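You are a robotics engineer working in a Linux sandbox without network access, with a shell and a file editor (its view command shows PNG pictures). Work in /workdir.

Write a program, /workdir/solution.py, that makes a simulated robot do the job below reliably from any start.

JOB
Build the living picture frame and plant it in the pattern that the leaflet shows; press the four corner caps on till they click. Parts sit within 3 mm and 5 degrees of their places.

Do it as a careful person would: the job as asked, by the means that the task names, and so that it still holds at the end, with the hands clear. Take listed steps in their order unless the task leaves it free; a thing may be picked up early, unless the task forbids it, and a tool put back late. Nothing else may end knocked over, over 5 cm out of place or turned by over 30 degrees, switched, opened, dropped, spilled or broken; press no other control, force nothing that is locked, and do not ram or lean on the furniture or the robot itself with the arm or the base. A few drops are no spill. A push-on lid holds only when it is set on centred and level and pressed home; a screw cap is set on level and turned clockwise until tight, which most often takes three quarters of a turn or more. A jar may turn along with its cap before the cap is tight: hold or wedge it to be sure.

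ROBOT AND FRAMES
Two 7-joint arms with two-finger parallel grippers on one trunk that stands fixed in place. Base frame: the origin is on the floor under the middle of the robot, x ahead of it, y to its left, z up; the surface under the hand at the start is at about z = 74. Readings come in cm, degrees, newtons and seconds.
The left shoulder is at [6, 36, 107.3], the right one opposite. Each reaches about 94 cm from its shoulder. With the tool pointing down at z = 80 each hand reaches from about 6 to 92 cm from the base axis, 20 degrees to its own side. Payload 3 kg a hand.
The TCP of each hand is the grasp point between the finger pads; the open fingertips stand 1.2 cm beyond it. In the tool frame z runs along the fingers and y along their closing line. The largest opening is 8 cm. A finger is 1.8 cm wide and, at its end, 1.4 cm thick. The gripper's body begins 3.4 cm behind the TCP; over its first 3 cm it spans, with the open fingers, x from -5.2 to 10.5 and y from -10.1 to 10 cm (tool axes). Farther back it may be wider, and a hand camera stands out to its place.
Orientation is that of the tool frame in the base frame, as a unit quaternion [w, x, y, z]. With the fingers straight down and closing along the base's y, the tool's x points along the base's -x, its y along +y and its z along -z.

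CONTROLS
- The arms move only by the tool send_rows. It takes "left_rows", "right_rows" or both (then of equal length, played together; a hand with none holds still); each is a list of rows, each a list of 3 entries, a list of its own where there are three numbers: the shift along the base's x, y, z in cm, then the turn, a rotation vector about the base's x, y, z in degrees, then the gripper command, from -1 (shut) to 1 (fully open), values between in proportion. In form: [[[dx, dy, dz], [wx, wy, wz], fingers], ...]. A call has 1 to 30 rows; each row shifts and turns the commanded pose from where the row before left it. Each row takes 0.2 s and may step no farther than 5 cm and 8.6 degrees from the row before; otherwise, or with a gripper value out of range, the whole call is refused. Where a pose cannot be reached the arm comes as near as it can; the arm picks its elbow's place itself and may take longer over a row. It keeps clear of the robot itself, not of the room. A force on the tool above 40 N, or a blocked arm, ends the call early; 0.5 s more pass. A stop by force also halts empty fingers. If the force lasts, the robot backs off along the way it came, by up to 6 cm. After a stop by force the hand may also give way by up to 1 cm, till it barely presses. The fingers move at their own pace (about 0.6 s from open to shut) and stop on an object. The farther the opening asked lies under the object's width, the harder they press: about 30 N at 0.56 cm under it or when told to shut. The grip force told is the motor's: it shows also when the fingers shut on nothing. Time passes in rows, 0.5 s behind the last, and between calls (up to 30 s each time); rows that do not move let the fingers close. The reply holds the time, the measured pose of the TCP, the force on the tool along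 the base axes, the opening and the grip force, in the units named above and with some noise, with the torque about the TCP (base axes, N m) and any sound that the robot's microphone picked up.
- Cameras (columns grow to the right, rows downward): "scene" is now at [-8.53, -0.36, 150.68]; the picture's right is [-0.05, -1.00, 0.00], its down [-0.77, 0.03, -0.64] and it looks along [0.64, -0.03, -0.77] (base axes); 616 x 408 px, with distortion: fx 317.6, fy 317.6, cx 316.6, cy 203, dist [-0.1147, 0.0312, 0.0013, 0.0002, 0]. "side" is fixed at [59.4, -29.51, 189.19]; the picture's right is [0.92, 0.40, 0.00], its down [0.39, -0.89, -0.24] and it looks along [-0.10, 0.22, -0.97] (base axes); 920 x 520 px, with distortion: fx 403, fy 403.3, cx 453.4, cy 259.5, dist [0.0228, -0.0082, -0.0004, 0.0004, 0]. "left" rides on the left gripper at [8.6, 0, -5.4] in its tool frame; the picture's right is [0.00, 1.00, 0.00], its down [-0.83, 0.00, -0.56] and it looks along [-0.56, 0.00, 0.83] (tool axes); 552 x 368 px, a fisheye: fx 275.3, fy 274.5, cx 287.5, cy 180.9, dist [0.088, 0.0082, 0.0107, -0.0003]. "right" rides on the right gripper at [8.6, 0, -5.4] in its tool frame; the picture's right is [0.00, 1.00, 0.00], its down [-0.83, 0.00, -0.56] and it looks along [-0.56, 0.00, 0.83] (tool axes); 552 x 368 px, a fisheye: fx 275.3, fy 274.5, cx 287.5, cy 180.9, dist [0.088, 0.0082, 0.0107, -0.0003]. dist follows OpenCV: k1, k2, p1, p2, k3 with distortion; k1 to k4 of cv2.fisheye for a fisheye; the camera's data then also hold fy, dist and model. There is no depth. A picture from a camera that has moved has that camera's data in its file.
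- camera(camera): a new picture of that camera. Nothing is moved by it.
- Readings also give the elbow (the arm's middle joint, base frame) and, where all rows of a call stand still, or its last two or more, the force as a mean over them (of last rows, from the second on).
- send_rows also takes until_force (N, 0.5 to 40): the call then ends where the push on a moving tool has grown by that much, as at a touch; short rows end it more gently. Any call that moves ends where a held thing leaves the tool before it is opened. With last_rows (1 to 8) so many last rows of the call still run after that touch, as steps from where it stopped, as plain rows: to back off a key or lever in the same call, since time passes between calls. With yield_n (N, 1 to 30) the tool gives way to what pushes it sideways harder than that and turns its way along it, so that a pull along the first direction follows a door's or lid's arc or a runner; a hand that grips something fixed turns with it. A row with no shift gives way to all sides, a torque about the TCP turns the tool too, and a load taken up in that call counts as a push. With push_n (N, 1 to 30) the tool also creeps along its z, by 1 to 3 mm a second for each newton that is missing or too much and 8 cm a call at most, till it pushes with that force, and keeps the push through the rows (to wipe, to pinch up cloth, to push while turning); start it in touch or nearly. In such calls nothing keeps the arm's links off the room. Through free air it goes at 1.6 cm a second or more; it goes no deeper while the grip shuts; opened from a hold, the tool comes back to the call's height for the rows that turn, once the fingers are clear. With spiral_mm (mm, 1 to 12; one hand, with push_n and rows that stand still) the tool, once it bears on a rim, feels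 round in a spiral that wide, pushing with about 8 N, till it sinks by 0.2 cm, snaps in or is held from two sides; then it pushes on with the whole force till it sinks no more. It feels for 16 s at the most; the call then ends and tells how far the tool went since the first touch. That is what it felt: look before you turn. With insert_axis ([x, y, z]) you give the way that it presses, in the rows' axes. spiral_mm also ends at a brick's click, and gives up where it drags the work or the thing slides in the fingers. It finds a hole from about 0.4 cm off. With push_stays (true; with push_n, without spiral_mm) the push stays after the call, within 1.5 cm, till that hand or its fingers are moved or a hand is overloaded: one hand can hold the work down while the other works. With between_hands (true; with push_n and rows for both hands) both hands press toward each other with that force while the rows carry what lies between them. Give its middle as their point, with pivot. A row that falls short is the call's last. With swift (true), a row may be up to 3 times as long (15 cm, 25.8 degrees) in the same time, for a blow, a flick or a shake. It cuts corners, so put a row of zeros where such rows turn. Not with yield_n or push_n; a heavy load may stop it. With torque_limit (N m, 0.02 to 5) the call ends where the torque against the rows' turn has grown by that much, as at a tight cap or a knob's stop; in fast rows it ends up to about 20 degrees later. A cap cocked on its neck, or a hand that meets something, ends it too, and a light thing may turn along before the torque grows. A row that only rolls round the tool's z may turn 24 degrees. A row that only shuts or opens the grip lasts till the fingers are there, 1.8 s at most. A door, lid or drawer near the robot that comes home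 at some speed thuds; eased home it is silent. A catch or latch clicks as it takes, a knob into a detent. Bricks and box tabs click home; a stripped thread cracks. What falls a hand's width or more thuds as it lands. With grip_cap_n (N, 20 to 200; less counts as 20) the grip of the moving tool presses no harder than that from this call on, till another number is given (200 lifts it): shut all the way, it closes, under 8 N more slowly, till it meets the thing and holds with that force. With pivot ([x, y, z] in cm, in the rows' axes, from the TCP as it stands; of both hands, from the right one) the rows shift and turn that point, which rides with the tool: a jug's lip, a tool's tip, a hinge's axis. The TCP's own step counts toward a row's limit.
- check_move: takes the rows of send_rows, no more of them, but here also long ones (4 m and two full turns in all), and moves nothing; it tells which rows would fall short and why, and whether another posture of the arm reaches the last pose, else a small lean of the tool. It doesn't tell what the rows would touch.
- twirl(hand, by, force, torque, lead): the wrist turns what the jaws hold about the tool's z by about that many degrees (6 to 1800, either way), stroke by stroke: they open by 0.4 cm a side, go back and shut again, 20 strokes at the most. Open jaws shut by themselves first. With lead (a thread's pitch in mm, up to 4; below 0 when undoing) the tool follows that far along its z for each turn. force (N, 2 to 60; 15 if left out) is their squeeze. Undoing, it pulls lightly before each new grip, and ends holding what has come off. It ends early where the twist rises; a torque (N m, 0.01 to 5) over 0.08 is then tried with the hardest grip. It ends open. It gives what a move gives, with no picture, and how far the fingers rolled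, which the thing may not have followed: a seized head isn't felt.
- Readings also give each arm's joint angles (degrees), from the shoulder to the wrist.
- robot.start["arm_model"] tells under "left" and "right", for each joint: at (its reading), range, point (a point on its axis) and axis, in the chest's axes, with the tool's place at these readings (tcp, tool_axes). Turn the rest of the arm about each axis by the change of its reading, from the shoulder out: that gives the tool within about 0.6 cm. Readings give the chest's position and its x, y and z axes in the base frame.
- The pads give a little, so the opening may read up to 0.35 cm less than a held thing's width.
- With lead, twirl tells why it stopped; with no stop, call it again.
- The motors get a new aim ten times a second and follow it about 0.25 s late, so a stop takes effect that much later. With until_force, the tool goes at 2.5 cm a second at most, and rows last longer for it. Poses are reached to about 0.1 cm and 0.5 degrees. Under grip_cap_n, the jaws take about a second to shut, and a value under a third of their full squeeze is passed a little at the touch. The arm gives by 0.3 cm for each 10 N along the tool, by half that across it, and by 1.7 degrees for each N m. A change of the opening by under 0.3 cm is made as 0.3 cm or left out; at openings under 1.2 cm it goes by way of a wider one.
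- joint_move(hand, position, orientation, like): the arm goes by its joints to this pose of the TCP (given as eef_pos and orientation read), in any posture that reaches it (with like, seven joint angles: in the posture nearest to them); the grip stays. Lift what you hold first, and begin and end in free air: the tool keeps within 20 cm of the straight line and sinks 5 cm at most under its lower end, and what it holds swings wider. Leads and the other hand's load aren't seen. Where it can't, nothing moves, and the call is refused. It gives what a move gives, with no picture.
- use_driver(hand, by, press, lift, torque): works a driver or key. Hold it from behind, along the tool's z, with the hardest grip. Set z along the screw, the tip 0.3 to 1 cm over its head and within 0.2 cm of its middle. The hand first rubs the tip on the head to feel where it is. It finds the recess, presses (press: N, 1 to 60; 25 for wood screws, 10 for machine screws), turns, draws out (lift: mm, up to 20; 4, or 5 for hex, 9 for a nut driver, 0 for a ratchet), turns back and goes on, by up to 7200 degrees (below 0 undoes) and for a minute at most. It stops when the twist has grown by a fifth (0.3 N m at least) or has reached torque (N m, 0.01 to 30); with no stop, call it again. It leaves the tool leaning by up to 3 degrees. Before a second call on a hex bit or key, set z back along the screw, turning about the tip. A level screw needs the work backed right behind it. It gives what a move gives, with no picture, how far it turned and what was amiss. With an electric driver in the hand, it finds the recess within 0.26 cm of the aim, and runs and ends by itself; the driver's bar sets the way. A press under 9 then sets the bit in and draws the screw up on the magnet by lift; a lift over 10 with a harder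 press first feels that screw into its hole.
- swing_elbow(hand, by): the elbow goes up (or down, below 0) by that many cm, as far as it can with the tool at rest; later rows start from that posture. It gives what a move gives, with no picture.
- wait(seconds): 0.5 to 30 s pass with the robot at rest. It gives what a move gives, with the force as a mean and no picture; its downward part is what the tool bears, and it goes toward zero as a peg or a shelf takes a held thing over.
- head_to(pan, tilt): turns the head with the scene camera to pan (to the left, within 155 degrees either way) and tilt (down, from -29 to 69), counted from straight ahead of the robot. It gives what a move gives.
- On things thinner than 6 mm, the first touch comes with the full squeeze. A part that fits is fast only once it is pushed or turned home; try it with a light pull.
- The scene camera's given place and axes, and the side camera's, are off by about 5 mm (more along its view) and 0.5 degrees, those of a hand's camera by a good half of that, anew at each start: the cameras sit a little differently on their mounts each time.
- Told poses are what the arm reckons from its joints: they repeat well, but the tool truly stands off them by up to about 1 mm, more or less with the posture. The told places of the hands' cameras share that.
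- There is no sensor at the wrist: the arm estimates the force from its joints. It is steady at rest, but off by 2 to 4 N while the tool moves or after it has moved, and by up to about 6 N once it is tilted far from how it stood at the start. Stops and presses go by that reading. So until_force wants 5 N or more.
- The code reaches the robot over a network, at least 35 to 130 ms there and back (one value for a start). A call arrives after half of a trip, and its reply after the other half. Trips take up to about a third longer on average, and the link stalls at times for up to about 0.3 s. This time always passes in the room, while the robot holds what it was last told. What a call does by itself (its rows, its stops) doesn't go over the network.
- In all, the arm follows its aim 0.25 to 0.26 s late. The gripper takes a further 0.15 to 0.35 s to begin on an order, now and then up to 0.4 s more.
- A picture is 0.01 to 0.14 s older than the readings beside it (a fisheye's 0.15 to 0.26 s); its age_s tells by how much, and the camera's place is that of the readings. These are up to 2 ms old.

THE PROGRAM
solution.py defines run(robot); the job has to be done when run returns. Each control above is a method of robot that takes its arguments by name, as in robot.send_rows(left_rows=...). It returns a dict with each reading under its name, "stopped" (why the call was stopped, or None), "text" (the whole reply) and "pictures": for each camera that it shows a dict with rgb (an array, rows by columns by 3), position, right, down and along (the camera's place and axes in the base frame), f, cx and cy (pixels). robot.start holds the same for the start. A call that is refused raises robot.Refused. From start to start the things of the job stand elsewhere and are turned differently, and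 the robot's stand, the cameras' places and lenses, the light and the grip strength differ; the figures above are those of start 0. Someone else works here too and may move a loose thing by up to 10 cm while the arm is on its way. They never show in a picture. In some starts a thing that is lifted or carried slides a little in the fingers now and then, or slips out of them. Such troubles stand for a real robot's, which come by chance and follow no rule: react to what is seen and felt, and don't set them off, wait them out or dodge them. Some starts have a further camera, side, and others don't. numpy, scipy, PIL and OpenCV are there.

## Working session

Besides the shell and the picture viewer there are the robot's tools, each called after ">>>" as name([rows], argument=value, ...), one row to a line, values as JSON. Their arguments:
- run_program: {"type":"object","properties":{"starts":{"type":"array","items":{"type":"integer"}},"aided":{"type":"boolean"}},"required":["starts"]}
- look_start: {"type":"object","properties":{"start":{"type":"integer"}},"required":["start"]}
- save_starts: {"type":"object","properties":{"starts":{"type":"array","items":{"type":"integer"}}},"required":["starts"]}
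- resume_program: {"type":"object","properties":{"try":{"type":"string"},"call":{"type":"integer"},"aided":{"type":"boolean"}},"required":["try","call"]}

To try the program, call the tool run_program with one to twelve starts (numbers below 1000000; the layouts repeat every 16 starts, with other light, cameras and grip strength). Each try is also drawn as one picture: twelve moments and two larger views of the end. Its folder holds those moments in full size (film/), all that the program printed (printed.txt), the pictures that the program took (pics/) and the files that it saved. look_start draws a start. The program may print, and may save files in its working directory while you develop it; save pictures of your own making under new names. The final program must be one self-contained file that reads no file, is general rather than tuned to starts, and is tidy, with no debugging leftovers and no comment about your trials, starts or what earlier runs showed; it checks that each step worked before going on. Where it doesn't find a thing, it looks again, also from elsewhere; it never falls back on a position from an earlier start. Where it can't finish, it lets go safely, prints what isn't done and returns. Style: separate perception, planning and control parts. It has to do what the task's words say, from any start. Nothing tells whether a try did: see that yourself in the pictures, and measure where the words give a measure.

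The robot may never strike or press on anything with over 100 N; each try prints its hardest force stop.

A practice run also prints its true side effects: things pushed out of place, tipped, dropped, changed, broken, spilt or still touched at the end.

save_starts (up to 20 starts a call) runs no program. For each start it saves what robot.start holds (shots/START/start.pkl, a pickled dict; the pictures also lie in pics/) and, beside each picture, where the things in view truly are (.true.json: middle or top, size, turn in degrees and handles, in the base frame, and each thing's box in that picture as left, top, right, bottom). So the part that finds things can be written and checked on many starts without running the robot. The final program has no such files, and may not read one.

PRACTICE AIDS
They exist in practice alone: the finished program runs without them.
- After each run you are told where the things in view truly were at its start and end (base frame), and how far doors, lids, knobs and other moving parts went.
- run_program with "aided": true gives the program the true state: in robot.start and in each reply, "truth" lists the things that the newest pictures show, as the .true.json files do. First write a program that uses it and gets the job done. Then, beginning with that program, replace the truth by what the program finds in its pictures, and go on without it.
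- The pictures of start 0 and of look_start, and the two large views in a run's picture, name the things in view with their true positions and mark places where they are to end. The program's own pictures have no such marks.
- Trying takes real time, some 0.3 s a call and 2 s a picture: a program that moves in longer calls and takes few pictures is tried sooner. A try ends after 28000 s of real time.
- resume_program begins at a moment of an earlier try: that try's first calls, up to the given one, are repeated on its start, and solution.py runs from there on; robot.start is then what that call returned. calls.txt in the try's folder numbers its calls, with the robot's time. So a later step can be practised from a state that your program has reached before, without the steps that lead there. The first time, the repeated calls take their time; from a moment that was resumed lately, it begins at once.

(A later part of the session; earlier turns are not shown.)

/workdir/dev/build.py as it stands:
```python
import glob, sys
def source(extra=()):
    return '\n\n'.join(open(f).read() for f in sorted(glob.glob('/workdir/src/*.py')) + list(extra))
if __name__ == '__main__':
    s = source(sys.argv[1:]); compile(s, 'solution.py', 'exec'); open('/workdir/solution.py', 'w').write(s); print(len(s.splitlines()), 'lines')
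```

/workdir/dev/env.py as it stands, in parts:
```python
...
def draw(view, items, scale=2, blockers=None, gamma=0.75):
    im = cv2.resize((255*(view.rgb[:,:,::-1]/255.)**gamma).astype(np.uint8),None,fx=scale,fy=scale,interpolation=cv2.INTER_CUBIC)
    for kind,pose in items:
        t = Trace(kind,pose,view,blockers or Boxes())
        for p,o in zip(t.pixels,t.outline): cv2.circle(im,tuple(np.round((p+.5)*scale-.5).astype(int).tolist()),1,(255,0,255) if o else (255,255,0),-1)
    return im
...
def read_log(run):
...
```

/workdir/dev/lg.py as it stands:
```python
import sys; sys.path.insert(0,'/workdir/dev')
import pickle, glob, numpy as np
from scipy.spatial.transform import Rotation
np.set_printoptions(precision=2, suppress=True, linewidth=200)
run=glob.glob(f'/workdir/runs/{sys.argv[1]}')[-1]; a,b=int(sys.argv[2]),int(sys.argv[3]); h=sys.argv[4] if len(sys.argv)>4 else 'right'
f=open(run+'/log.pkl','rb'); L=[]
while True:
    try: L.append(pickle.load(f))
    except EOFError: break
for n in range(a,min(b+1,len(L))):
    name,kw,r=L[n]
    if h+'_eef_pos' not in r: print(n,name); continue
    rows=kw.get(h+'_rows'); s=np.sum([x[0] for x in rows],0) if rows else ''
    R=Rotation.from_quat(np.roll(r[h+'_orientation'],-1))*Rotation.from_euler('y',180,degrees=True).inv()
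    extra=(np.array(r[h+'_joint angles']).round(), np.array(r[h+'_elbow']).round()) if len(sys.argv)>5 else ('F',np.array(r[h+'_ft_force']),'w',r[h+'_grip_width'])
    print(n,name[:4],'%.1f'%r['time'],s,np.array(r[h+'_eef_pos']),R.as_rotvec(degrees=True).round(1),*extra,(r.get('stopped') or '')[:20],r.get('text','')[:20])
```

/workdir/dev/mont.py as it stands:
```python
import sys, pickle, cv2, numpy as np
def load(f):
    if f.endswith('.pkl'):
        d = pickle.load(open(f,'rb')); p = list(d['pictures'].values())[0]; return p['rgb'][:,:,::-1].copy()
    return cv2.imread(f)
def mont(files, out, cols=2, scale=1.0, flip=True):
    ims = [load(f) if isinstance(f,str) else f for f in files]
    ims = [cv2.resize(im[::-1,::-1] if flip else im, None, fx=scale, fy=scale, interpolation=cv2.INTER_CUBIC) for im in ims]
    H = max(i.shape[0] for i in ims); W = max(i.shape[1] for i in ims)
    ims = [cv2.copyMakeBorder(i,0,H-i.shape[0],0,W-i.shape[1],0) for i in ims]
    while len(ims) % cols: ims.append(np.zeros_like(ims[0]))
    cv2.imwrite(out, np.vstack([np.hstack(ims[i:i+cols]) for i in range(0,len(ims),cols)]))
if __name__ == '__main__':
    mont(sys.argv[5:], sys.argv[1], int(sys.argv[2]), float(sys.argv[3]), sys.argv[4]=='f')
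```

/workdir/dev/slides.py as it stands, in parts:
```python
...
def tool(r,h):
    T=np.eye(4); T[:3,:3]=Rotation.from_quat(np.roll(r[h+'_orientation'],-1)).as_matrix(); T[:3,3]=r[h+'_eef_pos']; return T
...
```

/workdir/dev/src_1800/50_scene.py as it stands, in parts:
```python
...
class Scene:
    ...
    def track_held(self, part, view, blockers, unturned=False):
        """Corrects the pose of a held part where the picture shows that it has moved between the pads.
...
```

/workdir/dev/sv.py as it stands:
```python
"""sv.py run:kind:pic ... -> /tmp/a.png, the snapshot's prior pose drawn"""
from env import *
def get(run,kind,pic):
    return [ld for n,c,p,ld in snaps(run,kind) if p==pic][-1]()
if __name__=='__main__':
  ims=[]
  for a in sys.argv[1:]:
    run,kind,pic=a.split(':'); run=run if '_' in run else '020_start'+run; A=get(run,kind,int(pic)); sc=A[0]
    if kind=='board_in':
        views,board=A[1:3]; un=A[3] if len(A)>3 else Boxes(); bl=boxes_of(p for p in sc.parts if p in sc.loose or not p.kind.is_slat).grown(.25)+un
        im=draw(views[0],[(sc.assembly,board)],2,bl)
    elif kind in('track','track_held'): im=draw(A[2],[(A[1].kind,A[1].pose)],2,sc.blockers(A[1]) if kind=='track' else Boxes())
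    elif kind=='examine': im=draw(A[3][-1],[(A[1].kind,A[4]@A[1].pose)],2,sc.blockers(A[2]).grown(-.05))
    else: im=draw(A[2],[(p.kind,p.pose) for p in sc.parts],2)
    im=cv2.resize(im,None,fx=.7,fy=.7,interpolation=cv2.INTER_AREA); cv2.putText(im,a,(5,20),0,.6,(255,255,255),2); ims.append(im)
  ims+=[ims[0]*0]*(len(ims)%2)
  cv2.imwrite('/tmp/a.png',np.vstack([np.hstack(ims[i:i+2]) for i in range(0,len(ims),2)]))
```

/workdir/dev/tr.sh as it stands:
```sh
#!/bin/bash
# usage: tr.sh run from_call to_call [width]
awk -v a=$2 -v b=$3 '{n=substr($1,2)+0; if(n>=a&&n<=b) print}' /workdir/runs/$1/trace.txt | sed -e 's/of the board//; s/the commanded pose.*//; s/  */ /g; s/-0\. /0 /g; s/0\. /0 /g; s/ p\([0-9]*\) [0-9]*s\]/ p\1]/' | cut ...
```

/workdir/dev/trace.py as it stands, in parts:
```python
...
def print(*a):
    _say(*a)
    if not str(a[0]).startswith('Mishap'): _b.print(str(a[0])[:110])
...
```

```bash
cd /workdir; python3 dev/anom.py 038 | grep -E "^038_start(89|91)" | fold -w 220; dev/tr.sh 038_start89 255 470 170
```

```text
038_start89 | 313/p53 PLAN 7.7s None; 360/p63 spiral; 397/p68 track [0.4, -0.2, 0.0]; 425/p72 track [0.5, -0.2, 0.0]; 425/p72 M: short divider lies otherwise than planned for.; 430/p73 track [-0.5, 0.2, 0.0]; 430/p73 M: 
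short divider lies otherwise than planned for.; 616/p103 M: dropped on purpose.; 631/p107 examine False; 695/p119 examine False; 737/p126 M: dropped on purpose.; 753/p130 examine False; 774/p133 M: purple plug at x -2.9,
 y -8.7 may hang askew an; 859/p149 examine False; 922/p160 examine False; 926/p161 M: plug lies otherwise than planned for.; 963/p167 examine False; 994/p173 examine False; 1031/p179 examine False
038_start91 | 329/p52 spiral; 336/p53 board [-0.44, 0.32, -0.97]; 435/p67 M: dropped on purpose.; 451/p71 examine False; 483/p77 examine False; 526/p84 M: dropped on purpose.; 542/p88 examine False; 547/p89 track False 0
.16; 547/p89 M: plug is no longer where it was.; 587/p97 M: blue plug at x 2.9, y 2.9 may hang askew and ha; 610/p102 examine False; 674/p114 examine False; 692/p117 held [0.0, -0.4, -0.9] 0.80; 698/p118 M: blue plug at 
x 2.9, y 2.9 may hang askew and ha; 726/p123 examine False; 824/p140 examine False; 866/p147 M: plug slipped out of fingers.; 959/p164 M: gold plug at x -2.9, y 2.9 may hang askew and h; 986/p169 examine False; 1049/p181
 examine False; 1116/p193 examine False; 1158/p200 M: plug slipped out of fingers.; 1183/p205 M: plug slipped out of fingers.
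[259 p46] hold 1.65
[264 p47] held [-0.03 0.01 -0.11 -0.21 -0.13 0.14] sup 0.96
[271 p47] elbow right 22.5 14.7
[286 p51] search 1.7s dropped [] new ['cap [78.4, -32.3, 75.7] t0'] missing [] MB 280
[286 p51] PLAN 0.7s cap [78.4, -32.3, 75.7] t0 -> cap at x -6.4, y 12.2 r c2.1 o4.0 k0 g[-0.3, -0.1, 0.8] yaw 5>45 tilt 0>0
[290 p52] track True [ 0.02 0.01 0 0 -0.01 0.23] sup 0.97
[295 p52] hold 1.71
[300 p53] held [0 0.01 -0.01 -0.14 -0.17 -0.07] sup 0.85
[300 p53] board [ 0.08 0.01 -0.02] 0.85 [ 0.1 -0.11 0.08]
[304 p53] lined [0 0.03] [-0.07 -0.24 0.21]
[305 p53] rise 0.13 [0.02 0.06] F [-0.5 0.6 0.6]
[309 p53] !! ['heard: snap'] None
[313 p53] PLAN 7.7s None
[324 p56] elbow right 22.9 22.9
[327 p57] search 2.6s dropped [] new ['cap [52.2, -45.6, 74.8] t0'] missing [] MB 280
[340 p61] board [ 0 0 -0.] 0.92 [ 0.18 -0.11 0.06]
[340 p61] among 5.8s [ 0.07 0 -0.06]
[340 p61] search 0.5s dropped [] new [] missing [] MB 280
[340 p61] PLAN 0.8s cap [52.2, -45.6, 74.8] t0 -> cap at x -6.4, y -12.2 r c1.6 o4.0 k0 g[-0.3, 0.0, 0.8] yaw 57>15 tilt 0>0
[344 p62] track True [-0.01 0.02 0 0 0 0.15] sup 0.97
[349 p62] hold 1.71
[354 p63] held [ 0.01 0 0.17 0.08 -1.3 0 ] sup 0.85
[354 p63] board [0.16 0.01 0.09] 0.84 [ 0.25 -0.11 0 ]
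[358 p63] lined [ 0.02 -0.02] [-0.16 -0.06 -0.3 ]
[359 p63] rise 0.75 [0.05 0.04] F [-0.2 0.6 0.3]
[360 p63] spiral stopped in row 4 (right hand): it sank and bears again, or is held from two sides; 
[360 p63] !! ['heard: snap'] stopped in row 4 (right hand): it sank and bears again, or is held from two sides; 
[363 p63] PLAN 1.1s long divider [56.5, 0.5, 76.8] t0 -> long divider at x 0.0, y 0.0 l c0.6 o3.0 k0 g[3.5, -0.0, 0.9] yaw -90>-90 tilt 0>0
[367 p64] track True [-0.19 -0.28 0 0 0.04 0.41] sup 0.93
[372 p64] hold 0.76
[377 p65] held [0 0 0.01 -0.06 -0.04 -0.12] sup 0.92
[380 p66] held [-0.01 0 0.02 -0.04 -0.13 -0.06] sup 0.92
[380 p66] board [ 0.02 -0.14 0.05] 0.89 [ 0.41 -0.1 0.09]
[384 p66] lined [0 0.04] [0.07 0.07 0.24]
[385 p66] rise 0.02 [0.01 0.02] F [0.1 1. 0.5]
[391 p67] board [ 0.02 -0.05 0.05] 0.92 [ 0.43 -0.24 0.13]
[391 p67] examine True 1 [-0.02 0.04 0 ] [0.04 0.23]
[391 p67] PLAN 1.4s short divider [59.6, -31.0, 76.7] t0 -> short divider at x 0.0, y 0.0 r c0.9 o3.0 k0 g[-2.1, 0.0, 0.9] yaw 0>0 tilt 0>0
[393 p67] elbow right 25.6 25.4
[394 p67] elbow right 25.4 25.4
[397 p68] track True [ 0.45 -0.2 0.01 0.02 -0.03 0.28] sup 0.97
[402 p68] hold 0.75
[407 p69] held [-0.03 0.01 -0.01 0.02 -0.06 -0.03] sup 0.93
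[411 p70] held [-0.03 0.01 0.01 -0.02 -0.19 0 ] sup 0.92
[411 p70] board [0.02 0.01 0.05] 0.89 [ 0.45 -0.29 0.18]
[415 p70] lined [ 0.02 -0.03] [0.23 0.16 0.21]
[416 p70] rise 0.05 [ 0.05 0 ] F [-0.1 -0.5 1.1]
[422 p71] board [0.02 0 0.03] 0.88 [ 0.46 -0.27 0.23]
[422 p71] examine True 1 [ 0.03 -0.02 0 ] [0.03 0.17]
[422 p71] PLAN 0.8s short divider [59.6, -40.0, 76.7] t0 -> short divider at x 0.0, y 5.8 r c1.5 o3.0 k0 g[-2.3, 0.0, 0.9] yaw 0>0 tilt 10>10
[425 p72] track True [ 0.5 -0.18 0 0 -0.04 0.35] sup 0.98
[425 p72] Mishap: the short divider lies otherwise than planned for.
[427 p72] PLAN 0.8s short divider [59.6, -35.5, 76.7] t0 -> short divider at x 0.0, y 5.8 r c1.6 o3.0 k0 g[2.3, -0.0, 0.9] yaw 0>0 tilt 10>10
[430 p73] track True [-0.47 0.22 0 0 0.04 0.24] sup 0.97
[430 p73] Mishap: the short divider lies otherwise than planned for.
[432 p73] PLAN 0.8s short divider [60.0, -35.8, 76.7] t0 -> short divider at x 0.0, y 5.8 r c2.1 o3.0 k0 g[-2.3, 0.0, 0.9] yaw 0>180 tilt 10>10
[435 p74] track True [ 0.01 -0.02 0.01 0 0.01 0.05] sup 0.93
[440 p74] hold 0.75
[445 p75] held [-0.01 0.01 0.01 0.04 0.09 -0.03] sup 0.88
[449 p76] held [0 0.01 0.01 0.01 0.04 0.02] sup 0.86
[449 p76] board [-0.09 -0.04 0.07] 0.87 [ 0.49 -0.27 0.26]
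[453 p76] lined [-0.05 -0.05] [-0.01 0.32 0.01]
[454 p76] rise 0.02 [0.05 0 ] F [-0.8 -1.6 -0.4]
[460 p77] board [-0.02 -0.02 0.04] 0.88 [ 0.4 -0.31 0.33]
[460 p77] examine True 1 [0.01 0.02 0 ] [0.02 0.17]
[460 p77] PLAN 0.3s short divider [60.1, -40.2, 76.7] t0 -> short divider at x 0.0, y -5.8 r c0.7 o3.0 k0 g[2.1, 0.0, 0.9] yaw 0>0 tilt 0>0
[463 p78] track True [-0.02 -0.02 0 -0.01 -0.02 -0.01] sup 0.96
[468 p78] hold 0.73
```

```bash
cd /workdir; python3 dev/build.py dev/trace.py; python3 dev/lint.py
```

```text
2687 lines
unknown attrs set()
unused set()
unused local seat_cap {'slot'}
```

>>> run_program(starts=[98,99,159,160,161,162,163,164], aided=true)

```text
start 98: the program ran to its end; ended at 3477 s after 2310 calls; force stops 0; side effects: none; picture: runs/039_start98/film.png
truly, at the start (base frame, cm): long frame side middle [60.0, -14.0, 76.9], turned 0.0 degrees; short frame side middle [81.1, -36.3, 76.9], turned -72.0 degrees; long frame side middle [60.0, -19.5, 76.9], turned 0.0 degrees; short frame side middle [66.5, -30.2, 76.9], turned 0.0 degrees; long divider middle [46.5, 5.5, 76.8], turned -90.0 degrees; short divider middle [49.5, -26.0, 76.6], turned 0.0 degrees; short divider middle [49.5, -30.5, 76.6], turned 0.0 degrees; short divider middle [49.5, -35.0, 76.6], turned 0.0 degrees; purple echeveria plug middle [67.4, 24.2, 77.8], turned 130.0 degrees; blue echeveria plug middle [48.1, 48.5, 77.8], turned -90.0 degrees; golden sedum plug middle [68.6, 32.5, 77.9], turned 17.0 degrees; houseleek plug middle [69.4, 52.6, 77.3], turned -4.0 degrees; houseleek plug middle [68.5, 44.7, 77.8], turned -20.0 degrees; golden sedum plug middle [58.0, 46.9, 77.9], turned 126.0 degrees; blue echeveria plug middle [77.8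, 38.4, 77.8], turned -16.0 degrees; purple echeveria plug middle [78.7, 48.6, 77.8], turned -41.0 degrees
truly, at the end (base frame, cm): long frame side middle [55.6, 5.4, 78.1], turned 90.0 degrees; short frame side middle [62.1, -6.8, 78.1], turned 0.0 degrees; long frame side middle [68.5, 5.4, 78.1], turned 90.0 degrees; short frame side middle [62.1, 17.7, 78.1], turned 0.0 degrees; long divider middle [60.4, 5.3, 76.5], turned -90.0 degrees; short divider middle [49.5, -25.9, 76.6], turned 0.0 degrees; short divider middle [49.5, -30.6, 76.6], turned 0.0 degrees; short divider middle [60.0, 5.3, 80.1], turned 1.0 degrees; purple echeveria plug middle [67.4, 24.2, 77.8], turned 130.0 degrees; blue echeveria plug middle [48.1, 48.5, 77.8], turned -90.0 degrees; golden sedum plug middle [68.6, 32.5, 77.9], turned 17.0 degrees; houseleek plug middle [69.4, 52.6, 77.3], turned -4.0 degrees; houseleek plug middle [68.5, 44.7, 77.8], turned -20.0 degrees; golden sedum plug middle [58.0, 46.9, 77.9], turned 126.0 degrees; blue echeveria plug middle [77.8, 38.4, 77.8], turned -16.0 degrees; purple echeveria plug middle [78.7, 48.6, 77.8], turned -41.0 degrees
Stopped, because no way was found to put in the long divider at x 0.0, y 0.0 of the board. Not in place: long

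start 99: the program ran to its end; ended at 1087 s after 714 calls; force stops 0; side effects: none; picture: runs/039_start99/film.png
truly, at the start (base frame, cm): long frame side middle [53.7, -17.2, 76.9], turned 6.0 degrees; short frame side middle [64.4, -32.0, 76.9], turned 171.0 degrees; long frame side middle [55.0, -24.5, 76.9], turned 0.0 degrees; short frame side middle [76.5, -47.4, 75.0], turned -178.0 degrees; long divider middle [41.5, 0.5, 76.8], turned -90.0 degrees; short divider middle [44.5, -31.0, 76.6], turned 0.0 degrees; short divider middle [44.5, -35.5, 76.6], turned 0.0 degrees; short divider middle [44.5, -40.0, 76.6], turned 0.0 degrees; purple echeveria plug middle [68.6, 43.0, 77.8], turned 173.0 degrees; blue echeveria plug middle [48.9, 42.6, 77.8], turned -99.0 degrees; golden sedum plug middle [62.1, 30.7, 77.9], turned 57.0 degrees; houseleek plug middle [39.5, 41.8, 77.8], turned 44.0 degrees; houseleek plug middle [72.8, 30.7, 77.8], turned 152.0 degrees; golden sedum plug middle [46.5, 31.2, 77.9], turned -90.0 degrees; blue echeveria plug middle [65.9, 19.2, 77.8], turned -156.0 degrees; purple echeveria plug middle [58.7, 47.8, 77.4], turned -109.0 degrees
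truly, at the end (base frame, cm): long frame side middle [50.8, 0.6, 78.1], turned 89.0 degrees; short frame side middle [57.5, 12.7, 78.1], turned 179.0 degrees; long frame side middle [63.7, 0.3, 78.1], turned 89.0 degrees; short frame side middle [57.1, -11.8, 78.1], turned -1.0 degrees; long divider middle [57.3, 0.5, 77.6], turned -91.0 degrees; short divider middle [57.2, -5.3, 77.8], turned -1.0 degrees; short divider middle [57.5, 6.3, 77.8], turned -1.0 degrees; short divider middle [57.3, 0.5, 77.8], turned -1.0 degrees; purple echeveria plug middle [60.4, 9.0, 79.0], turned 179.0 degrees; blue echeveria plug middle [60.3, 3.2, 79.0], turned 179.0 degrees; golden sedum plug middle [54.5, 3.3, 79.1], turned -1.0 degrees; houseleek plug middle [54.6, 9.2, 79.0], turned -1.0 degrees; houseleek plug middle [60.0, -8.4, 79.0], turned 89.0 degrees; golden sedum plug middle [60.1, -2.5, 79.1], turned 179.0 degrees; blue echeveria plug middle [54.4, -2.4, 79.0], turned 89.0 degrees; purple echeveria plug middle [54.2, -8.2, 79.0], turned -91.0 degrees
The frame is built and planted.

start 159: the program ran to its end; ended at 1108 s after 721 calls; force stops 0; side effects: none; picture: runs/039_start159/film.png
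truly, at the start (base frame, cm): long frame side middle [70.0, -29.0, 76.9], turned 0.0 degrees; short frame side middle [88.7, -40.5, 76.9], turned 8.0 degrees; long frame side middle [70.0, -34.5, 76.9], turned 0.0 degrees; short frame side middle [88.3, -54.1, 76.9], turned -94.0 degrees; long divider middle [56.5, -9.5, 76.8], turned -90.0 degrees; short divider middle [59.5, -41.0, 76.6], turned 0.0 degrees; short divider middle [59.5, -45.5, 76.6], turned 0.0 degrees; short divider middle [59.5, -50.0, 76.6], turned 0.0 degrees; purple echeveria plug middle [87.0, 34.6, 77.8], turned -47.0 degrees; blue echeveria plug middle [53.3, 36.9, 77.5], turned 106.0 degrees; golden sedum plug middle [84.4, 20.8, 77.9], turned 0.0 degrees; houseleek plug middle [61.5, 12.4, 77.8], turned -90.0 degrees; houseleek plug middle [70.5, 34.0, 77.8], turned -136.0 degrees; golden sedum plug middle [81.5, 13.0, 77.9], turned 159.0 degrees; blue echeveria plug middle [72.8, 25.6, 77.8], turned 106.0 degrees; purple echeveria plug middle [83.1, 27.5, 77.8], turned 5.0 degrees
truly, at the end (base frame, cm): long frame side middle [65.8, -9.6, 78.1], turned 90.0 degrees; short frame side middle [72.2, 2.7, 78.1], turned 0.0 degrees; long frame side middle [78.7, -9.6, 78.1], turned 90.0 degrees; short frame side middle [72.3, -21.9, 78.1], turned 0.0 degrees; long divider middle [72.2, -9.6, 77.6], turned -90.0 degrees; short divider middle [72.3, -9.5, 77.8], turned 0.0 degrees; short divider middle [72.3, -3.8, 77.8], turned 0.0 degrees; short divider middle [72.2, -15.4, 77.8], turned 0.0 degrees; purple echeveria plug middle [69.3, -18.2, 79.0], turned -90.0 degrees; blue echeveria plug middle [69.4, -12.5, 79.0], turned 180.0 degrees; golden sedum plug middle [69.4, -6.7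, 79.1], turned -90.0 degrees; houseleek plug middle [75.0, -18.3, 79.0], turned 0.0 degrees; houseleek plug middle [69.3, -0.9, 79.0], turned -90.0 degrees; golden sedum plug middle [75.1, -12.4, 79.1], turned 180.0 degrees; blue echeveria plug middle [75.1, -6.7, 79.0], turned 91.0 degrees; purple echeveria plug middle [75.0, -0.9, 79.0], turned 90.0 degrees
The frame is built and planted.

start 160: the program ran to its end; ended at 1123 s after 735 calls; force stops 0; side effects: none; picture: runs/039_start160/film.png
truly, at the start (base frame, cm): long frame side middle [55.0, -24.0, 76.9], turned 0.0 degrees; short frame side middle [75.6, -44.7, 76.9], turned 178.0 degrees; long frame side middle [55.0, -29.5, 76.9], turned 0.0 degrees; short frame side middle [61.5, -40.2, 76.9], turned 0.0 degrees; long divider middle [41.5, -4.5, 76.8], turned -90.0 degrees; short divider middle [44.5, -36.0, 76.6], turned 0.0 degrees; short divider middle [44.5, -40.5, 76.6], turned 0.0 degrees; short divider middle [44.5, -45.0, 76.6], turned 0.0 degrees; purple echeveria plug middle [56.4, 15.6, 77.8], turned 93.0 degrees; blue echeveria plug middle [41.2, 38.5, 77.8], turned 105.0 degrees; golden sedum plug middle [65.8, 14.0, 77.9], turned 136.0 degrees; houseleek plug middle [46.5, 17.4, 77.8], turned -90.0 degrees; houseleek plug middle [48.9, 36.6, 77.8], turned 134.0 degrees; golden sedum plug middle [46.5, 26.2, 77.9], turned -90.0 degrees; blue echeveria plug middle [67.9, 25.2, 77.8], turned -173.0 degrees; purple echeveria plug middle [70.2, 35.8, 77.8], turned 38.0 degrees
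truly, at the end (base frame, cm): long frame side middle [50.8, -4.7, 78.1], turned 91.0 degrees; short frame side middle [57.4, -16.7, 78.1], turned -179.0 degrees; long frame side middle [63.7, -4.4, 78.1], turned 91.0 degrees; short frame side middle [57.0, 7.8, 78.1], turned 1.0 degrees; long divider middle [57.2, -4.4, 77.6], turned -89.0 degrees; short divider middle [57.3, -4.4, 77.8], turned 1.0 degrees; short divider middle [57.1, 1.4, 77.8], turned 1.0 degrees; short divider middle [57.3, -10.2, 77.8], turned 1.0 degrees; purple echeveria plug middle [54.5, -13.2, 79.0], turned 91.0 degrees; blue echeveria plug middle [54.5, -7.4, 79.0], turned 1.0 degrees; golden sedum plug middle [54.4, -1.6, 79.1], turned 1.0 degrees; houseleek plug middle [60.3, -13.1, 79.0], turned -89.0 degrees; houseleek plug middle [54.2, 4.2, 79.0], turned 92.0 degrees; golden sedum plug middle [60.2, -7.3, 79.1], turned -179.0 degrees; blue echeveria plug middle [60.1, -1.5, 79.0], turned 91.0 degrees; purple echeveria plug middle [60.0, 4.3, 79.0], turned 1.0 degrees
The frame is built and planted.

start 161: the program ran to its end; ended at 1207 s after 792 calls; force stops 0; side effects: none; picture: runs/039_start161/film.png
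truly, at the start (base frame, cm): long frame side middle [54.0, -12.5, 76.9], turned 176.0 degrees; short frame side middle [61.5, -25.0, 76.9], turned 0.0 degrees; long frame side middle [55.0, -19.5, 76.9], turned 0.0 degrees; short frame side middle [74.0, -28.7, 76.9], turned 97.0 degrees; long divider middle [41.5, 5.5, 76.8], turned -90.0 degrees; short divider middle [44.5, -26.0, 76.6], turned 0.0 degrees; short divider middle [44.5, -30.5, 76.6], turned 0.0 degrees; short divider middle [44.5, -35.0, 76.6], turned 0.0 degrees; purple echeveria plug middle [51.4, 48.2, 77.8], turned -35.0 degrees; blue echeveria plug middle [39.0, 45.7, 77.8], turned 28.0 degrees; golden sedum plug middle [61.1, 37.4, 77.9], turned 141.0 degrees; houseleek plug middle [46.5, 27.4, 77.8], turned -90.0 degrees; houseleek plug middle [75.0, 36.7, 77.8], turned 94.0 degrees; golden sedum plug middle [67.3, 28.5, 77.9], turned 45.0 degrees; blue echeveria plug middle [72.5, 49.6, 77.8], turned -8.0 degrees; purple echeveria plug middle [59.5, 23.9, 77.8], turned 14.0 degrees
truly, at the end (base frame, cm): long frame side middle [50.5, 5.3, 78.1], turned -89.0 degrees; short frame side middle [56.8, 17.6, 78.1], turned 1.0 degrees; long frame side middle [63.4, 5.3, 78.1], turned 91.0 degrees; short frame side middle [57.1, -7.0, 78.1], turned 1.0 degrees; long divider middle [56.9, 5.4, 77.6], turned -89.0 degrees; short divider middle [57.0, -0.5, 77.8], turned 0.0 degrees; short divider middle [56.8, 11.2, 77.8], turned 1.0 degrees; short divider middle [56.9, 5.3, 77.8], turned -1.0 degrees; purple echeveria plug middle [59.8, 14.0, 79.0], turned -89.0 degrees; blue echeveria plug middle [54.2, 2.5, 79.0], turned -179.0 degrees; golden sedum plug middle [54.1, 8.2, 79.1],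 turned 0.0 degrees; houseleek plug middle [60.0, -3.4, 79.0], turned -180.0 degrees; houseleek plug middle [54.0, 14.0, 79.0], turned -179.0 degrees; golden sedum plug middle [59.8, 2.4, 79.1], turned 1.0 degrees; blue echeveria plug middle [59.8, 8.1, 79.0], turned -90.0 degrees; purple echeveria plug middle [54.2, -3.3, 79.0], turned 2.0 degrees
The frame is built and planted.

start 162: the program ran to its end; ended at 1170 s after 732 calls; force stops 0; side effects: none; picture: runs/039_start162/film.png
truly, at the start (base frame, cm): long frame side middle [60.0, -14.0, 76.9], turned 0.0 degrees; short frame side middle [81.1, -36.3, 76.9], turned -72.0 degrees; long frame side middle [60.0, -19.5, 76.9], turned 0.0 degrees; short frame side middle [66.5, -30.2, 76.9], turned 0.0 degrees; long divider middle [46.5, 5.5, 76.8], turned -90.0 degrees; short divider middle [49.5, -26.0, 76.6], turned 0.0 degrees; short divider middle [49.5, -30.5, 76.6], turned 0.0 degrees; short divider middle [49.5, -35.0, 76.6], turned 0.0 degrees; purple echeveria plug middle [67.4, 24.2, 77.8], turned 130.0 degrees; blue echeveria plug middle [48.1, 48.5, 77.8], turned -90.0 degrees; golden sedum plug middle [68.6, 32.5, 77.9], turned 17.0 degrees; houseleek plug middle [69.4, 52.6, 77.3], turned -4.0 degrees; houseleek plug middle [68.5, 44.7, 77.8], turned -19.0 degrees; golden sedum plug middle [58.0, 46.9, 77.9], turned 126.0 degrees; blue echeveria plug middle [77.8, 38.4, 77.8], turned -16.0 degrees; purple echeveria plug middle [78.7, 48.6, 77.8], turned -41.0 degrees
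truly, at the end (base frame, cm): long frame side middle [55.8, 5.7, 78.1], turned 90.0 degrees; short frame side middle [62.2, -6.5, 78.1], turned 0.0 degrees; long frame side middle [68.7, 5.7, 78.1], turned 90.0 degrees; short frame side middle [62.3, 17.9, 78.1], turned 0.0 degrees; long divider middle [62.3, 5.8, 77.6], turned -90.0 degrees; short divider middle [62.3, 11.5, 77.8], turned 0.0 degrees; short divider middle [62.3, 5.7, 77.8], turned 0.0 degrees; short divider middle [62.3, 0.0, 77.8], turned 0.0 degrees; purple echeveria plug middle [59.4, -3.0, 79.0], turned 90.0 degrees; blue echeveria plug middle [65.2, 8.7, 79.0], turned -180.0 degrees; golden sedum plug middle [65.2, 2.7, 79.1], turned -90.0 degrees; houseleek plug middle [59.4, 14.4, 79.0], turned -180.0 degrees; houseleek plug middle [65.1, -3.1, 79.0], turned -90.0 degrees; golden sedum plug middle [59.4, 8.6, 79.1], turned 1.0 degrees; blue echeveria plug middle [59.4, 2.8, 79.0], turned -90.0 degrees; purple echeveria plug middle [65.2, 14.4, 79.0], turned -90.0 degrees
The frame is built and planted.

start 163: the program ran to its end; ended at 1070 s after 719 calls; force stops 0; side effects: none; picture: runs/039_start163/film.png
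truly, at the start (base frame, cm): long frame side middle [53.7, -17.2, 76.9], turned 6.0 degrees; short frame side middle [64.4, -32.0, 76.9], turned 171.0 degrees; long frame side middle [55.0, -24.5, 76.9], turned 0.0 degrees; short frame side middle [76.5, -47.4, 75.0], turned -178.0 degrees; long divider middle [41.5, 0.5, 76.8], turned -90.0 degrees; short divider middle [44.5, -31.0, 76.6], turned 0.0 degrees; short divider middle [44.5, -35.5, 76.6], turned 0.0 degrees; short divider middle [44.5, -40.0, 76.6], turned 0.0 degrees; purple echeveria plug middle [68.6, 43.0, 77.8], turned 173.0 degrees; blue echeveria plug middle [48.9, 42.6, 77.8], turned -99.0 degrees; golden sedum plug middle [62.1, 30.7, 77.9], turned 57.0 degrees; houseleek plug middle [39.5, 41.8, 77.8], turned 44.0 degrees; houseleek plug middle [72.8, 30.7, 77.8], turned 152.0 degrees; golden sedum plug middle [46.5, 31.2, 77.9], turned -90.0 degrees; blue echeveria plug middle [65.9, 19.2, 77.8], turned -156.0 degrees; purple echeveria plug middle [58.7, 47.8, 77.4], turned -109.0 degrees
truly, at the end (base frame, cm): long frame side middle [50.8, 0.6, 78.1], turned 90.0 degrees; short frame side middle [57.2, 12.9, 78.1], turned -180.0 degrees; long frame side middle [63.7, 0.7, 78.1], turned 90.0 degrees; short frame side middle [57.2, -11.6, 78.1], turned 0.0 degrees; long divider middle [57.2, 0.6, 77.6], turned -90.0 degrees; short divider middle [57.2, -5.1, 77.8], turned 0.0 degrees; short divider middle [57.2, 0.7, 77.8], turned 0.0 degrees; short divider middle [57.2, 6.4, 77.8], turned 1.0 degrees; purple echeveria plug middle [60.1, 9.3, 79.0], turned -179.0 degrees; blue echeveria plug middle [60.1, 3.5, 79.0], turned -180.0 degrees; golden sedum plug middle [54.3, 3.5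, 79.1], turned 1.0 degrees; houseleek plug middle [54.3, 9.3, 79.0], turned 1.0 degrees; houseleek plug middle [60.2, -8.1, 79.0], turned 90.0 degrees; golden sedum plug middle [60.0, -2.3, 79.1], turned -179.0 degrees; blue echeveria plug middle [54.5, -2.4, 79.0], turned 90.0 degrees; purple echeveria plug middle [54.4, -8.0, 79.0], turned 91.0 degrees
The frame is built and planted.

start 164: the program ran to its end; ended at 1102 s after 756 calls; force stops 0; side effects: none; picture: runs/039_start164/film.png
truly, at the start (base frame, cm): long frame side middle [55.0, -14.0, 76.9], turned 0.0 degrees; short frame side middle [61.3, -27.2, 76.9], turned -21.0 degrees; long frame side middle [55.0, -19.5, 76.9], turned 0.0 degrees; short frame side middle [61.1, -39.4, 76.9], turned 3.0 degrees; long divider middle [41.5, 5.5, 76.8], turned -90.0 degrees; short divider middle [44.5, -26.0, 76.6], turned 0.0 degrees; short divider middle [44.5, -30.5, 76.6], turned 0.0 degrees; short divider middle [44.5, -35.0, 76.6], turned 0.0 degrees; purple echeveria plug middle [59.4, 27.6, 77.8], turned 109.0 degrees; blue echeveria plug middle [73.4, 33.7, 77.8], turned 155.0 degrees; golden sedum plug middle [65.5, 36.2, 77.9], turned -90.0 degrees; houseleek plug middle [54.5, 52.3, 77.4], turned -151.0 degrees; houseleek plug middle [57.5, 43.6, 77.8], turned -58.0 degrees; golden sedum plug middle [66.0, 25.6, 77.9], turned 180.0 degrees; blue echeveria plug middle [56.0, 36.2, 77.8], turned -90.0 degrees; purple echeveria plug middle [72.9, 48.2, 77.8], turned 107.0 degrees
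truly, at the end (base frame, cm): long frame side middle [50.7, 5.6, 78.1], turned 90.0 degrees; short frame side middle [57.1, -6.7, 78.1], turned 0.0 degrees; long frame side middle [63.6, 5.6, 78.1], turned 90.0 degrees; short frame side middle [57.2, 17.8, 78.1], turned 0.0 degrees; long divider middle [57.3, 5.6, 77.6], turned -90.0 degrees; short divider middle [57.3, -0.2, 77.8], turned 0.0 degrees; short divider middle [57.2, 11.4, 77.8], turned -1.0 degrees; short divider middle [57.3, 5.6, 77.8], turned 0.0 degrees; purple echeveria plug middle [54.3, -3.1, 79.0], turned 90.0 degrees; blue echeveria plug middle [60.1, 8.5, 79.0], turned 90.0 degrees; golden sedum plug middle [60.1, 2.6, 79.1], turned 180.0 degrees; houseleek plug middle [54.2, 14.3, 79.0], turned -91.0 degrees; houseleek plug middle [60.1, -3.1, 79.0], turned 180.0 degrees; golden sedum plug middle [54.3, 8.5, 79.1], turned 0.0 degrees; blue echeveria plug middle [54.3, 2.6, 79.0], turned -179.0 degrees; purple echeveria plug middle [60.1, 14.2, 79.0], turned 90.0 degrees
The frame is built and planted.
```

```bash
cd /workdir; python3 dev/judge.py 039; python3 dev/anom.py 039 | grep -v start98 | fold -w 220; grep -n "long divider" runs/039_start98/trace.txt | head -3 | cut -c1-60; dev/tr.sh 039_start98 300 560 170 | grep -v elbow
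```

```text
039_start159 1108s long frame 0.06 0.0 0 0|short frame 0.11 0.0 0 0|long div 0.05 0.0 0 0|short div 0.11 0.0 0 0|plug 0.16 0.1 1 0
039_start160 1123s long frame 0.14 0.0 0 0|short frame 0.06 0.0 0 0|long div 0.06 0.0 0 0|short div 0.09 0.0 0 0|plug 0.12 0.1 1 0
039_start161 1207s long frame 0.11 0.0 0 0|short frame 0.11 0.0 0 0|long div 0.09 0.0 0 0|short div 0.11 0.0 2 1|plug 0.19 0.1 1 0
039_start162 1170s long frame 0.08 0.0 0 0|short frame 0.04 0.0 0 0|long div 0.09 0.0 0 0|short div 0.10 0.0 0 0|plug 0.11 0.1 1 0
039_start163 1070s long frame 0.09 0.0 0 0|short frame 0.06 0.0 0 0|long div 0.06 0.0 0 0|short div 0.05 0.0 1 0|plug 0.23 0.1 1 0
039_start164 1102s long frame 0.11 0.0 0 0|short frame 0.11 0.0 0 0|long div 0.10 0.0 0 3|short div 0.10 0.0 1 0|plug 0.13 0.1 1 0
039_start98 not done
039_start99 1087s long frame 0.09 0.0 0 0|short frame 0.07 0.0 0 0|long div 0.04 0.0 0 0|short div 0.11 0.0 0 0|plug 0.13 0.1 0 0
56 plugs mean [ 0.01 -0.02] sd [0.06 0.06] largest [0.13 0.13 0.13 0.14 0.14 0.16 0.19 0.23]
39_start159 | 233/p44 track False 0.33; 233/p44 M: cap is no longer where it was.; 634/p103 M: blue plug at x -2.9, y -2.9 may hang askew and 
39_start160 | 510/p82 M: plug slipped out of fingers.; 524/p86 examine False; 545/p90 M: green plug at x 2.9, y -8.7 may hang askew and ; 565/p94 examine False; 577/p96 M: plug slipped out of fingers.; 588/p99 examine Fa
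lse
39_start161 | 389/p60 spiral; 586/p95 examine False; 589/p96 examine False; 592/p97 examine False; 592/p97 M: gold plug at x -2.9, y 2.9 does not sit in its ; 641/p108 examine False; 732/p125 examine False
39_start162 | 204/p42 M: cap lies otherwise than planned for.; 288/p49 M: cap lies otherwise than planned for.; 562/p90 M: green plug at x -2.9, y 8.7 may hang askew and ; 586/p95 examine False; 598/p97 M: plug slipped o
ut of fingers.; 612/p101 examine False
39_start163 | 655/p104 held [-0.1, -0.0, 4.4] 0.84; 661/p105 M: purple plug at x -2.9, y -8.7 may hang askew an; 686/p110 examine False
39_start164 | 553/p88 M: green plug at x -2.9, y 8.7 may hang askew and ; 576/p92 examine False; 668/p109 examine False
039_start99 | 270/p47 spiral; 286/p49 board [0.04, -0.13, -1.26]; 657/p105 M: purple plug at x -2.9, y -8.7 may hang askew an; 681/p110 examine False
9:[76 p21 108s] search 20.8s dropped [] new ['long side [60.
95:[317 p50 491s] PLAN 0.9s long divider [46.5, 5.5, 76.8] t
124:[395 p64 624s] search 2.0s dropped ['long divider [62.1,
[300 p49] hold 1.67
[305 p50] held [-0.02 0 -0.01 0.02 -0.14 0.01] sup 0.86
[305 p50] board [0.02 0.03 0.01] 0.89 [ 0.1 -0.11 0.01]
[309 p50] lined [-0.02 0.02] [0.06 0.1 0.23]
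[310 p50] rise 0.15 [0 0.01] F [-0.2 -0.6 2.2]
[313 p50] !! ['heard: snap'] None
[317 p50] PLAN 0.9s long divider [46.5, 5.5, 76.8] t0 -> long divider at x 0.0, y 0.0 l c0.6 o3.0 k0 g[-3.5, 0.0, 0.9] yaw -90>-90 tilt 0>0
[322 p51] track True [ 0.01 0.01 0.01 0.02 -0.06 -0.1 ] sup 0.95
[327 p51] hold 0.77
[332 p52] held [0 0 -0.01 -0.02 0.14 0.1 ] sup 0.87
[335 p53] held [0 0 0 -0.01 -0.1 -0.01] sup 0.86
[335 p53] board [ 0.01 -0.02 -0.03] 0.91 [ 0.12 -0.08 0.02]
[339 p53] lined [-0.02 0 ] [0.3 0.14 0.06]
[340 p53] rise -0.03 [0.03 0.01] F [-1.6 -0.1 0.1]
[346 p54] board [-0.01 0.02 0 ] 0.92 [ 0.13 -0.1 -0.01]
[346 p54] examine True 1 [0.02 0.04 0 ] [0.04 0.12]
[346 p54] PLAN 1.5s short divider [49.5, -35.0, 76.6] t0 -> short divider at x 0.0, y 0.0 r c0.5 o3.0 k0 g[-2.1, 0.0, 0.9] yaw -0>0 tilt 0>0
[350 p55] track True [ 0.01 -0.03 0.01 -0.01 0.02 0.12] sup 0.95
[355 p55] hold 0.77
[360 p56] held [ 0 0 0 0 0 -0.] sup 0.20
[363 p57] held [ 0.01 0 1.48 0.01 -4.83 0.08] sup 0.63
[363 p57] board [0.06 0.02 0.04] 0.85 [ 0.12 -0.08 -0.01]
[367 p57] lined [ 0.06 -0.05] [-0.25 -0.03 0.13]
[368 p57] rise 1.24 [ 0.06 -0.07] F [ 1.3 -0.2 3.3]
[369 p57] spiral stopped in row 4 (right hand): it sank and bears again, or is held from two sides; 
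[369 p57] !! [] stopped in row 4 (right hand): it sank and bears again, or is held from two sides; 
[375 p58] board [-0.07 0 0 ] 0.66 [ 0.18 -0.06 0.03]
[375 p58] examine False 1 [-0.15 -0.13 1.12] [1.13 0.7 ]
[378 p59] examine False 2 [-0.07 -0.11 0 ] [0.13 0.24]
[381 p60] examine False 3 [-0.07 -0.11 0 ] [0.13 0.22]
[381 p60] Mishap: the short divider at x 0.0, y 0.0 does not sit in its place.
[395 p64] board [0 0 -0.01] 0.75 [ 0.11 -0.06 0.03]
[395 p64] among 6.9s [ 0 -0.03 -0.06]
[395 p64] examine False 4 [-0.01 -0.01 0.02] [0.02 0.18]
[395 p64] examine False 4 [-0.06 -0.17 0 ] [0.18 1.51]
[395 p64] search 2.0s dropped ['long divider [62.1, 5.4, 77.6] t0'] new [] missing ['long divider', 'short divider'] MB 280
[427 p74] examine False 4 [ 0.08 -0.03 0.02] [0.09 0.24]
[427 p74] search 3.8s dropped [] new [] missing ['long divider', 'short divider'] MB 290
[461 p84] examine False 4 [-0.38 -0.04 0.01] [0.38 0.33]
[461 p84] search 5.1s dropped [] new [] missing ['long divider', 'short divider'] MB 290
[461 p84] PLAN 0.0s None
[473 p88] board [0 0 -0.01] 0.86 [ 0.11 -0.09 -0.03]
[473 p88] among 5.5s [-0.01 0.01 0 ]
[473 p88] examine False 4 [-0.36 -0.04 0.01] [0.36 0.32]
[473 p88] search 1.8s dropped [] new [] missing ['long divider', 'short divider'] MB 290
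[507 p98] examine False 4 [-0.21 -0.06 0 ] [0.22 1.55]
[507 p98] search 3.9s dropped [] new [] missing ['long divider', 'short divider'] MB 290
[543 p108] examine False 4 [-0.35 -0.09 0.01] [0.36 0.28]
[543 p108] search 4.8s dropped [] new [] missing ['long divider', 'short divider'] MB 290
[543 p108] PLAN 0.0s None
[557 p112] board [0 0 -0.] 0.86 [ 0.1 -0.08 -0.03]
[557 p112] among 5.5s [ 0.01 -0.01 0.03]
[557 p112] examine False 4 [-0.31 -0.05 0 ] [0.31 0.42]
[557 p112] search 1.3s dropped [] new [] missing ['long divider', 'short divider'] MB 290
```

View /workdir/runs/039_start98/film.png

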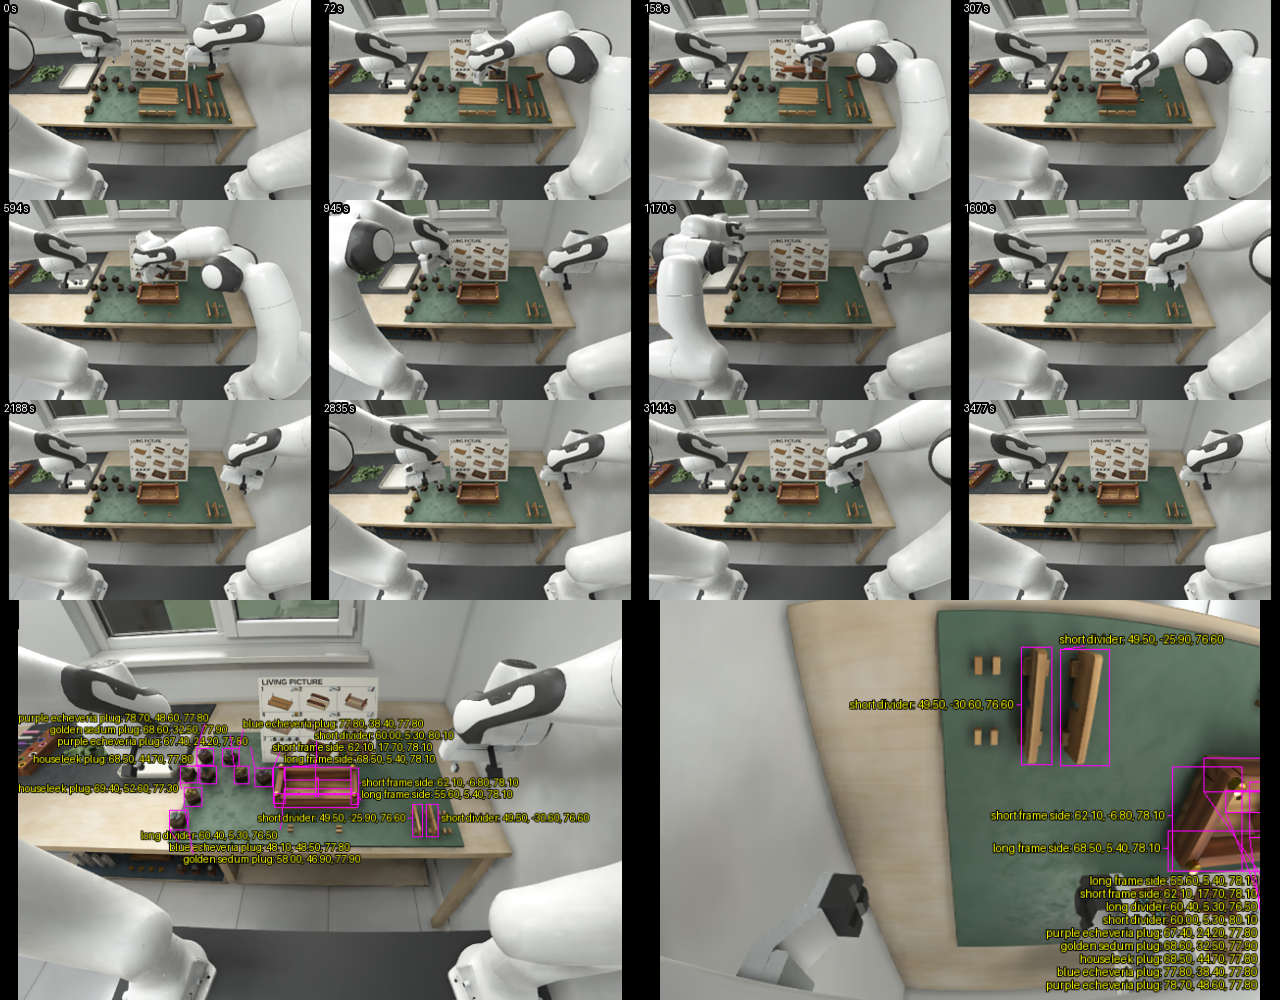

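```bash
cd /workdir/dev; cat > u22.py <<'E'
from env import *
from sv import get
L=read_log('039_start98')
ims=[]
for pic in (56,57):
    sc,part,view,bl=get('039_start98','track_held',pic)[:4]
    r=[r for n,k,r in L if n=='camera'][pic-1]
    T=r['truth']; T=T['things'] if isinstance(T,dict) else T
    print([ (t['name'],t['centre'],t['yaw'],t.get('tilt')) for t in T if 'divider' in t['name']], part.place, view.tool[:3,3])
    im=draw(view,[(part.kind,part.pose)],2); 
    p0=part.pose; sc.track_held(part,view,bl); print(part.place)
    im2=draw(view,[(part.kind,part.pose)],2)
    ims.append(np.hstack([im[:,250:900],im2[:,250:900]]))
cv2.imwrite('/tmp/a.png',np.vstack(ims))
for pic in (58,59,64):
    r=[r for n,k,r in L if n=='camera'][pic-1]
    T=r['truth']; T=T['things'] if isinstance(T,dict) else T
    print(pic,[ (t['name'],t['centre'],t['yaw'],t.get('tilt')) for t in T if 'divider' in t['name']])
E
python3 u22.py; python3 lg.py 039_start98 355 372 right | cut -c1-200
```

```text
[('long divider', [62.2, 5.5, 77.6], -90.0, 0), ('short divider', [49.5, -25.9, 76.6], 0.0, 8), ('short divider', [49.5, -30.6, 76.6], 0.0, 0), ('short divider', [53.4, 5.4, 82.9], -6.0, 79)] [50.11  5.42 88.13] [52.17  5.41 89.02]
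[50.11  5.42 88.13]
[('long divider', [62.2, 5.5, 77.6], -90.0, 0), ('short divider', [49.5, -25.9, 76.6], 0.0, 8), ('short divider', [49.5, -30.6, 76.6], 0.0, 0), ('short divider', [60.4, 5.4, 82.4], 0.0, 7)] [62.14  5.38 84.62] [64.21  5.39 85.5 ]
[62.21  5.39 82.97]
58 [('long divider', [60.4, 5.3, 76.5], -90.0, 90), ('short divider', [49.5, -25.9, 76.6], 0.0, 8), ('short divider', [49.5, -30.6, 76.6], 0.0, 0), ('short divider', [60.0, 5.3, 80.1], 1.0, 30)]
59 [('long divider', [60.4, 5.3, 76.5], -90.0, 90), ('short divider', [49.5, -25.9, 76.6], 0.0, 8), ('short divider', [49.5, -30.6, 76.6], 0.0, 0), ('short divider', [60.0, 5.3, 80.1], 1.0, 30)]
64 [('long divider', [60.4, 5.3, 76.5], -90.0, 90), ('short divider', [49.5, -25.9, 76.6], 0.0, 8), ('short divider', [49.5, -30.6, 76.6], 0.0, 0), ('short divider', [60.0, 5.3, 80.1], 1.0, 30)]
355 wait 551.2  [ 51.58 -34.92  77.48] [-0.1 -0.5  0.3] F [ 0.8 -1.7  2.7] w 0.77  
356 send 552.8 [0.  0.  1.8] [ 51.54 -34.95  79.28] [-0.1 -0.5  0.3] F [ 0.5 -0.6  1.3] w 0.77  
357 send 554.7 [0.   0.   9.84] [ 51.55 -34.94  89.22] [-0.2 -0.5  0.3] F [ 0.4 -0.5  0.9] w 0.73  
358 send 558.3 [ 0.64 40.37 -0.11] [52.17  5.43 89.04] [ 0.2 -0.5  0.3] F [ 0.8 -0.2  1.7] w 0.7  
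359 wait 559.5  [52.17  5.41 89.02] [ 0.2 -0.5 -0.2] F [ 0.3 -0.4  1.6] w 0.7  
360 camera
361 send 561.6 [12.02  0.03 -3.56] [64.23  5.39 85.49] [0.1 0.  0.3] F [-0.7  0.7  2.9] w 0.69  
362 wait 562.8  [64.21  5.39 85.5 ] [-0.  -0.1  0.3] F [-0.3  0.7  2.7] w 0.69  
363 camera
364 send 564.3 [0.16 0.07 0.13] [64.37  5.55 85.61] [0.3 4.2 0.3] F [0.5 0.3 1.4] w 0.69  
365 send 565.2 [ 0.   -0.09 -0.38] [64.39  5.42 85.2 ] [-0.2  4.4 -0.2] F [ 0.7 -0.2  2.5] w 0.69  
366 send 566.2 [-0.01  0.02 -0.37] [64.38  5.38 84.77] [-0.2  4.2  0.3] F [0.7 0.2 2.1] w 0.69  
367 send 567.2 [-0.    0.03 -0.29] [64.43  5.42 84.52] [-0.2  4.4  0.3] F [ 0.5 -0.2  2.8] w 0.69  
368 send 570.6 [ 0.    0.   -4.89] [64.44  5.4  81.37] [-0.2  4.5  0.3] F [ 1.3 -0.2  3.3] w 0.69 stopped in row 14 (r 
369 send 585.2 [0. 0. 0.] [64.48  5.41 80.25] [-0.1  5.6  1.3] F [ 1.7 -1.2  2.8] w 0.71 stopped in row 4 (ri 
370 send 585.9 [0.   0.   0.15] [64.46  5.39 80.32] [-0.1  5.6  1.3] F [ 1.4 -1.1  1.4] w 0.71  
371 send 587.1 [0. 0. 0.] [64.46  5.39 80.37] [-0.1  5.6  1.3] F [ 0.6 -1.1  1.1] w 1.72  
372 wait 588.3  [64.46  5.39 80.37] [-0.1  5.6  1.3] F [ 0.6 -1.   1.1] w 1.72  
```

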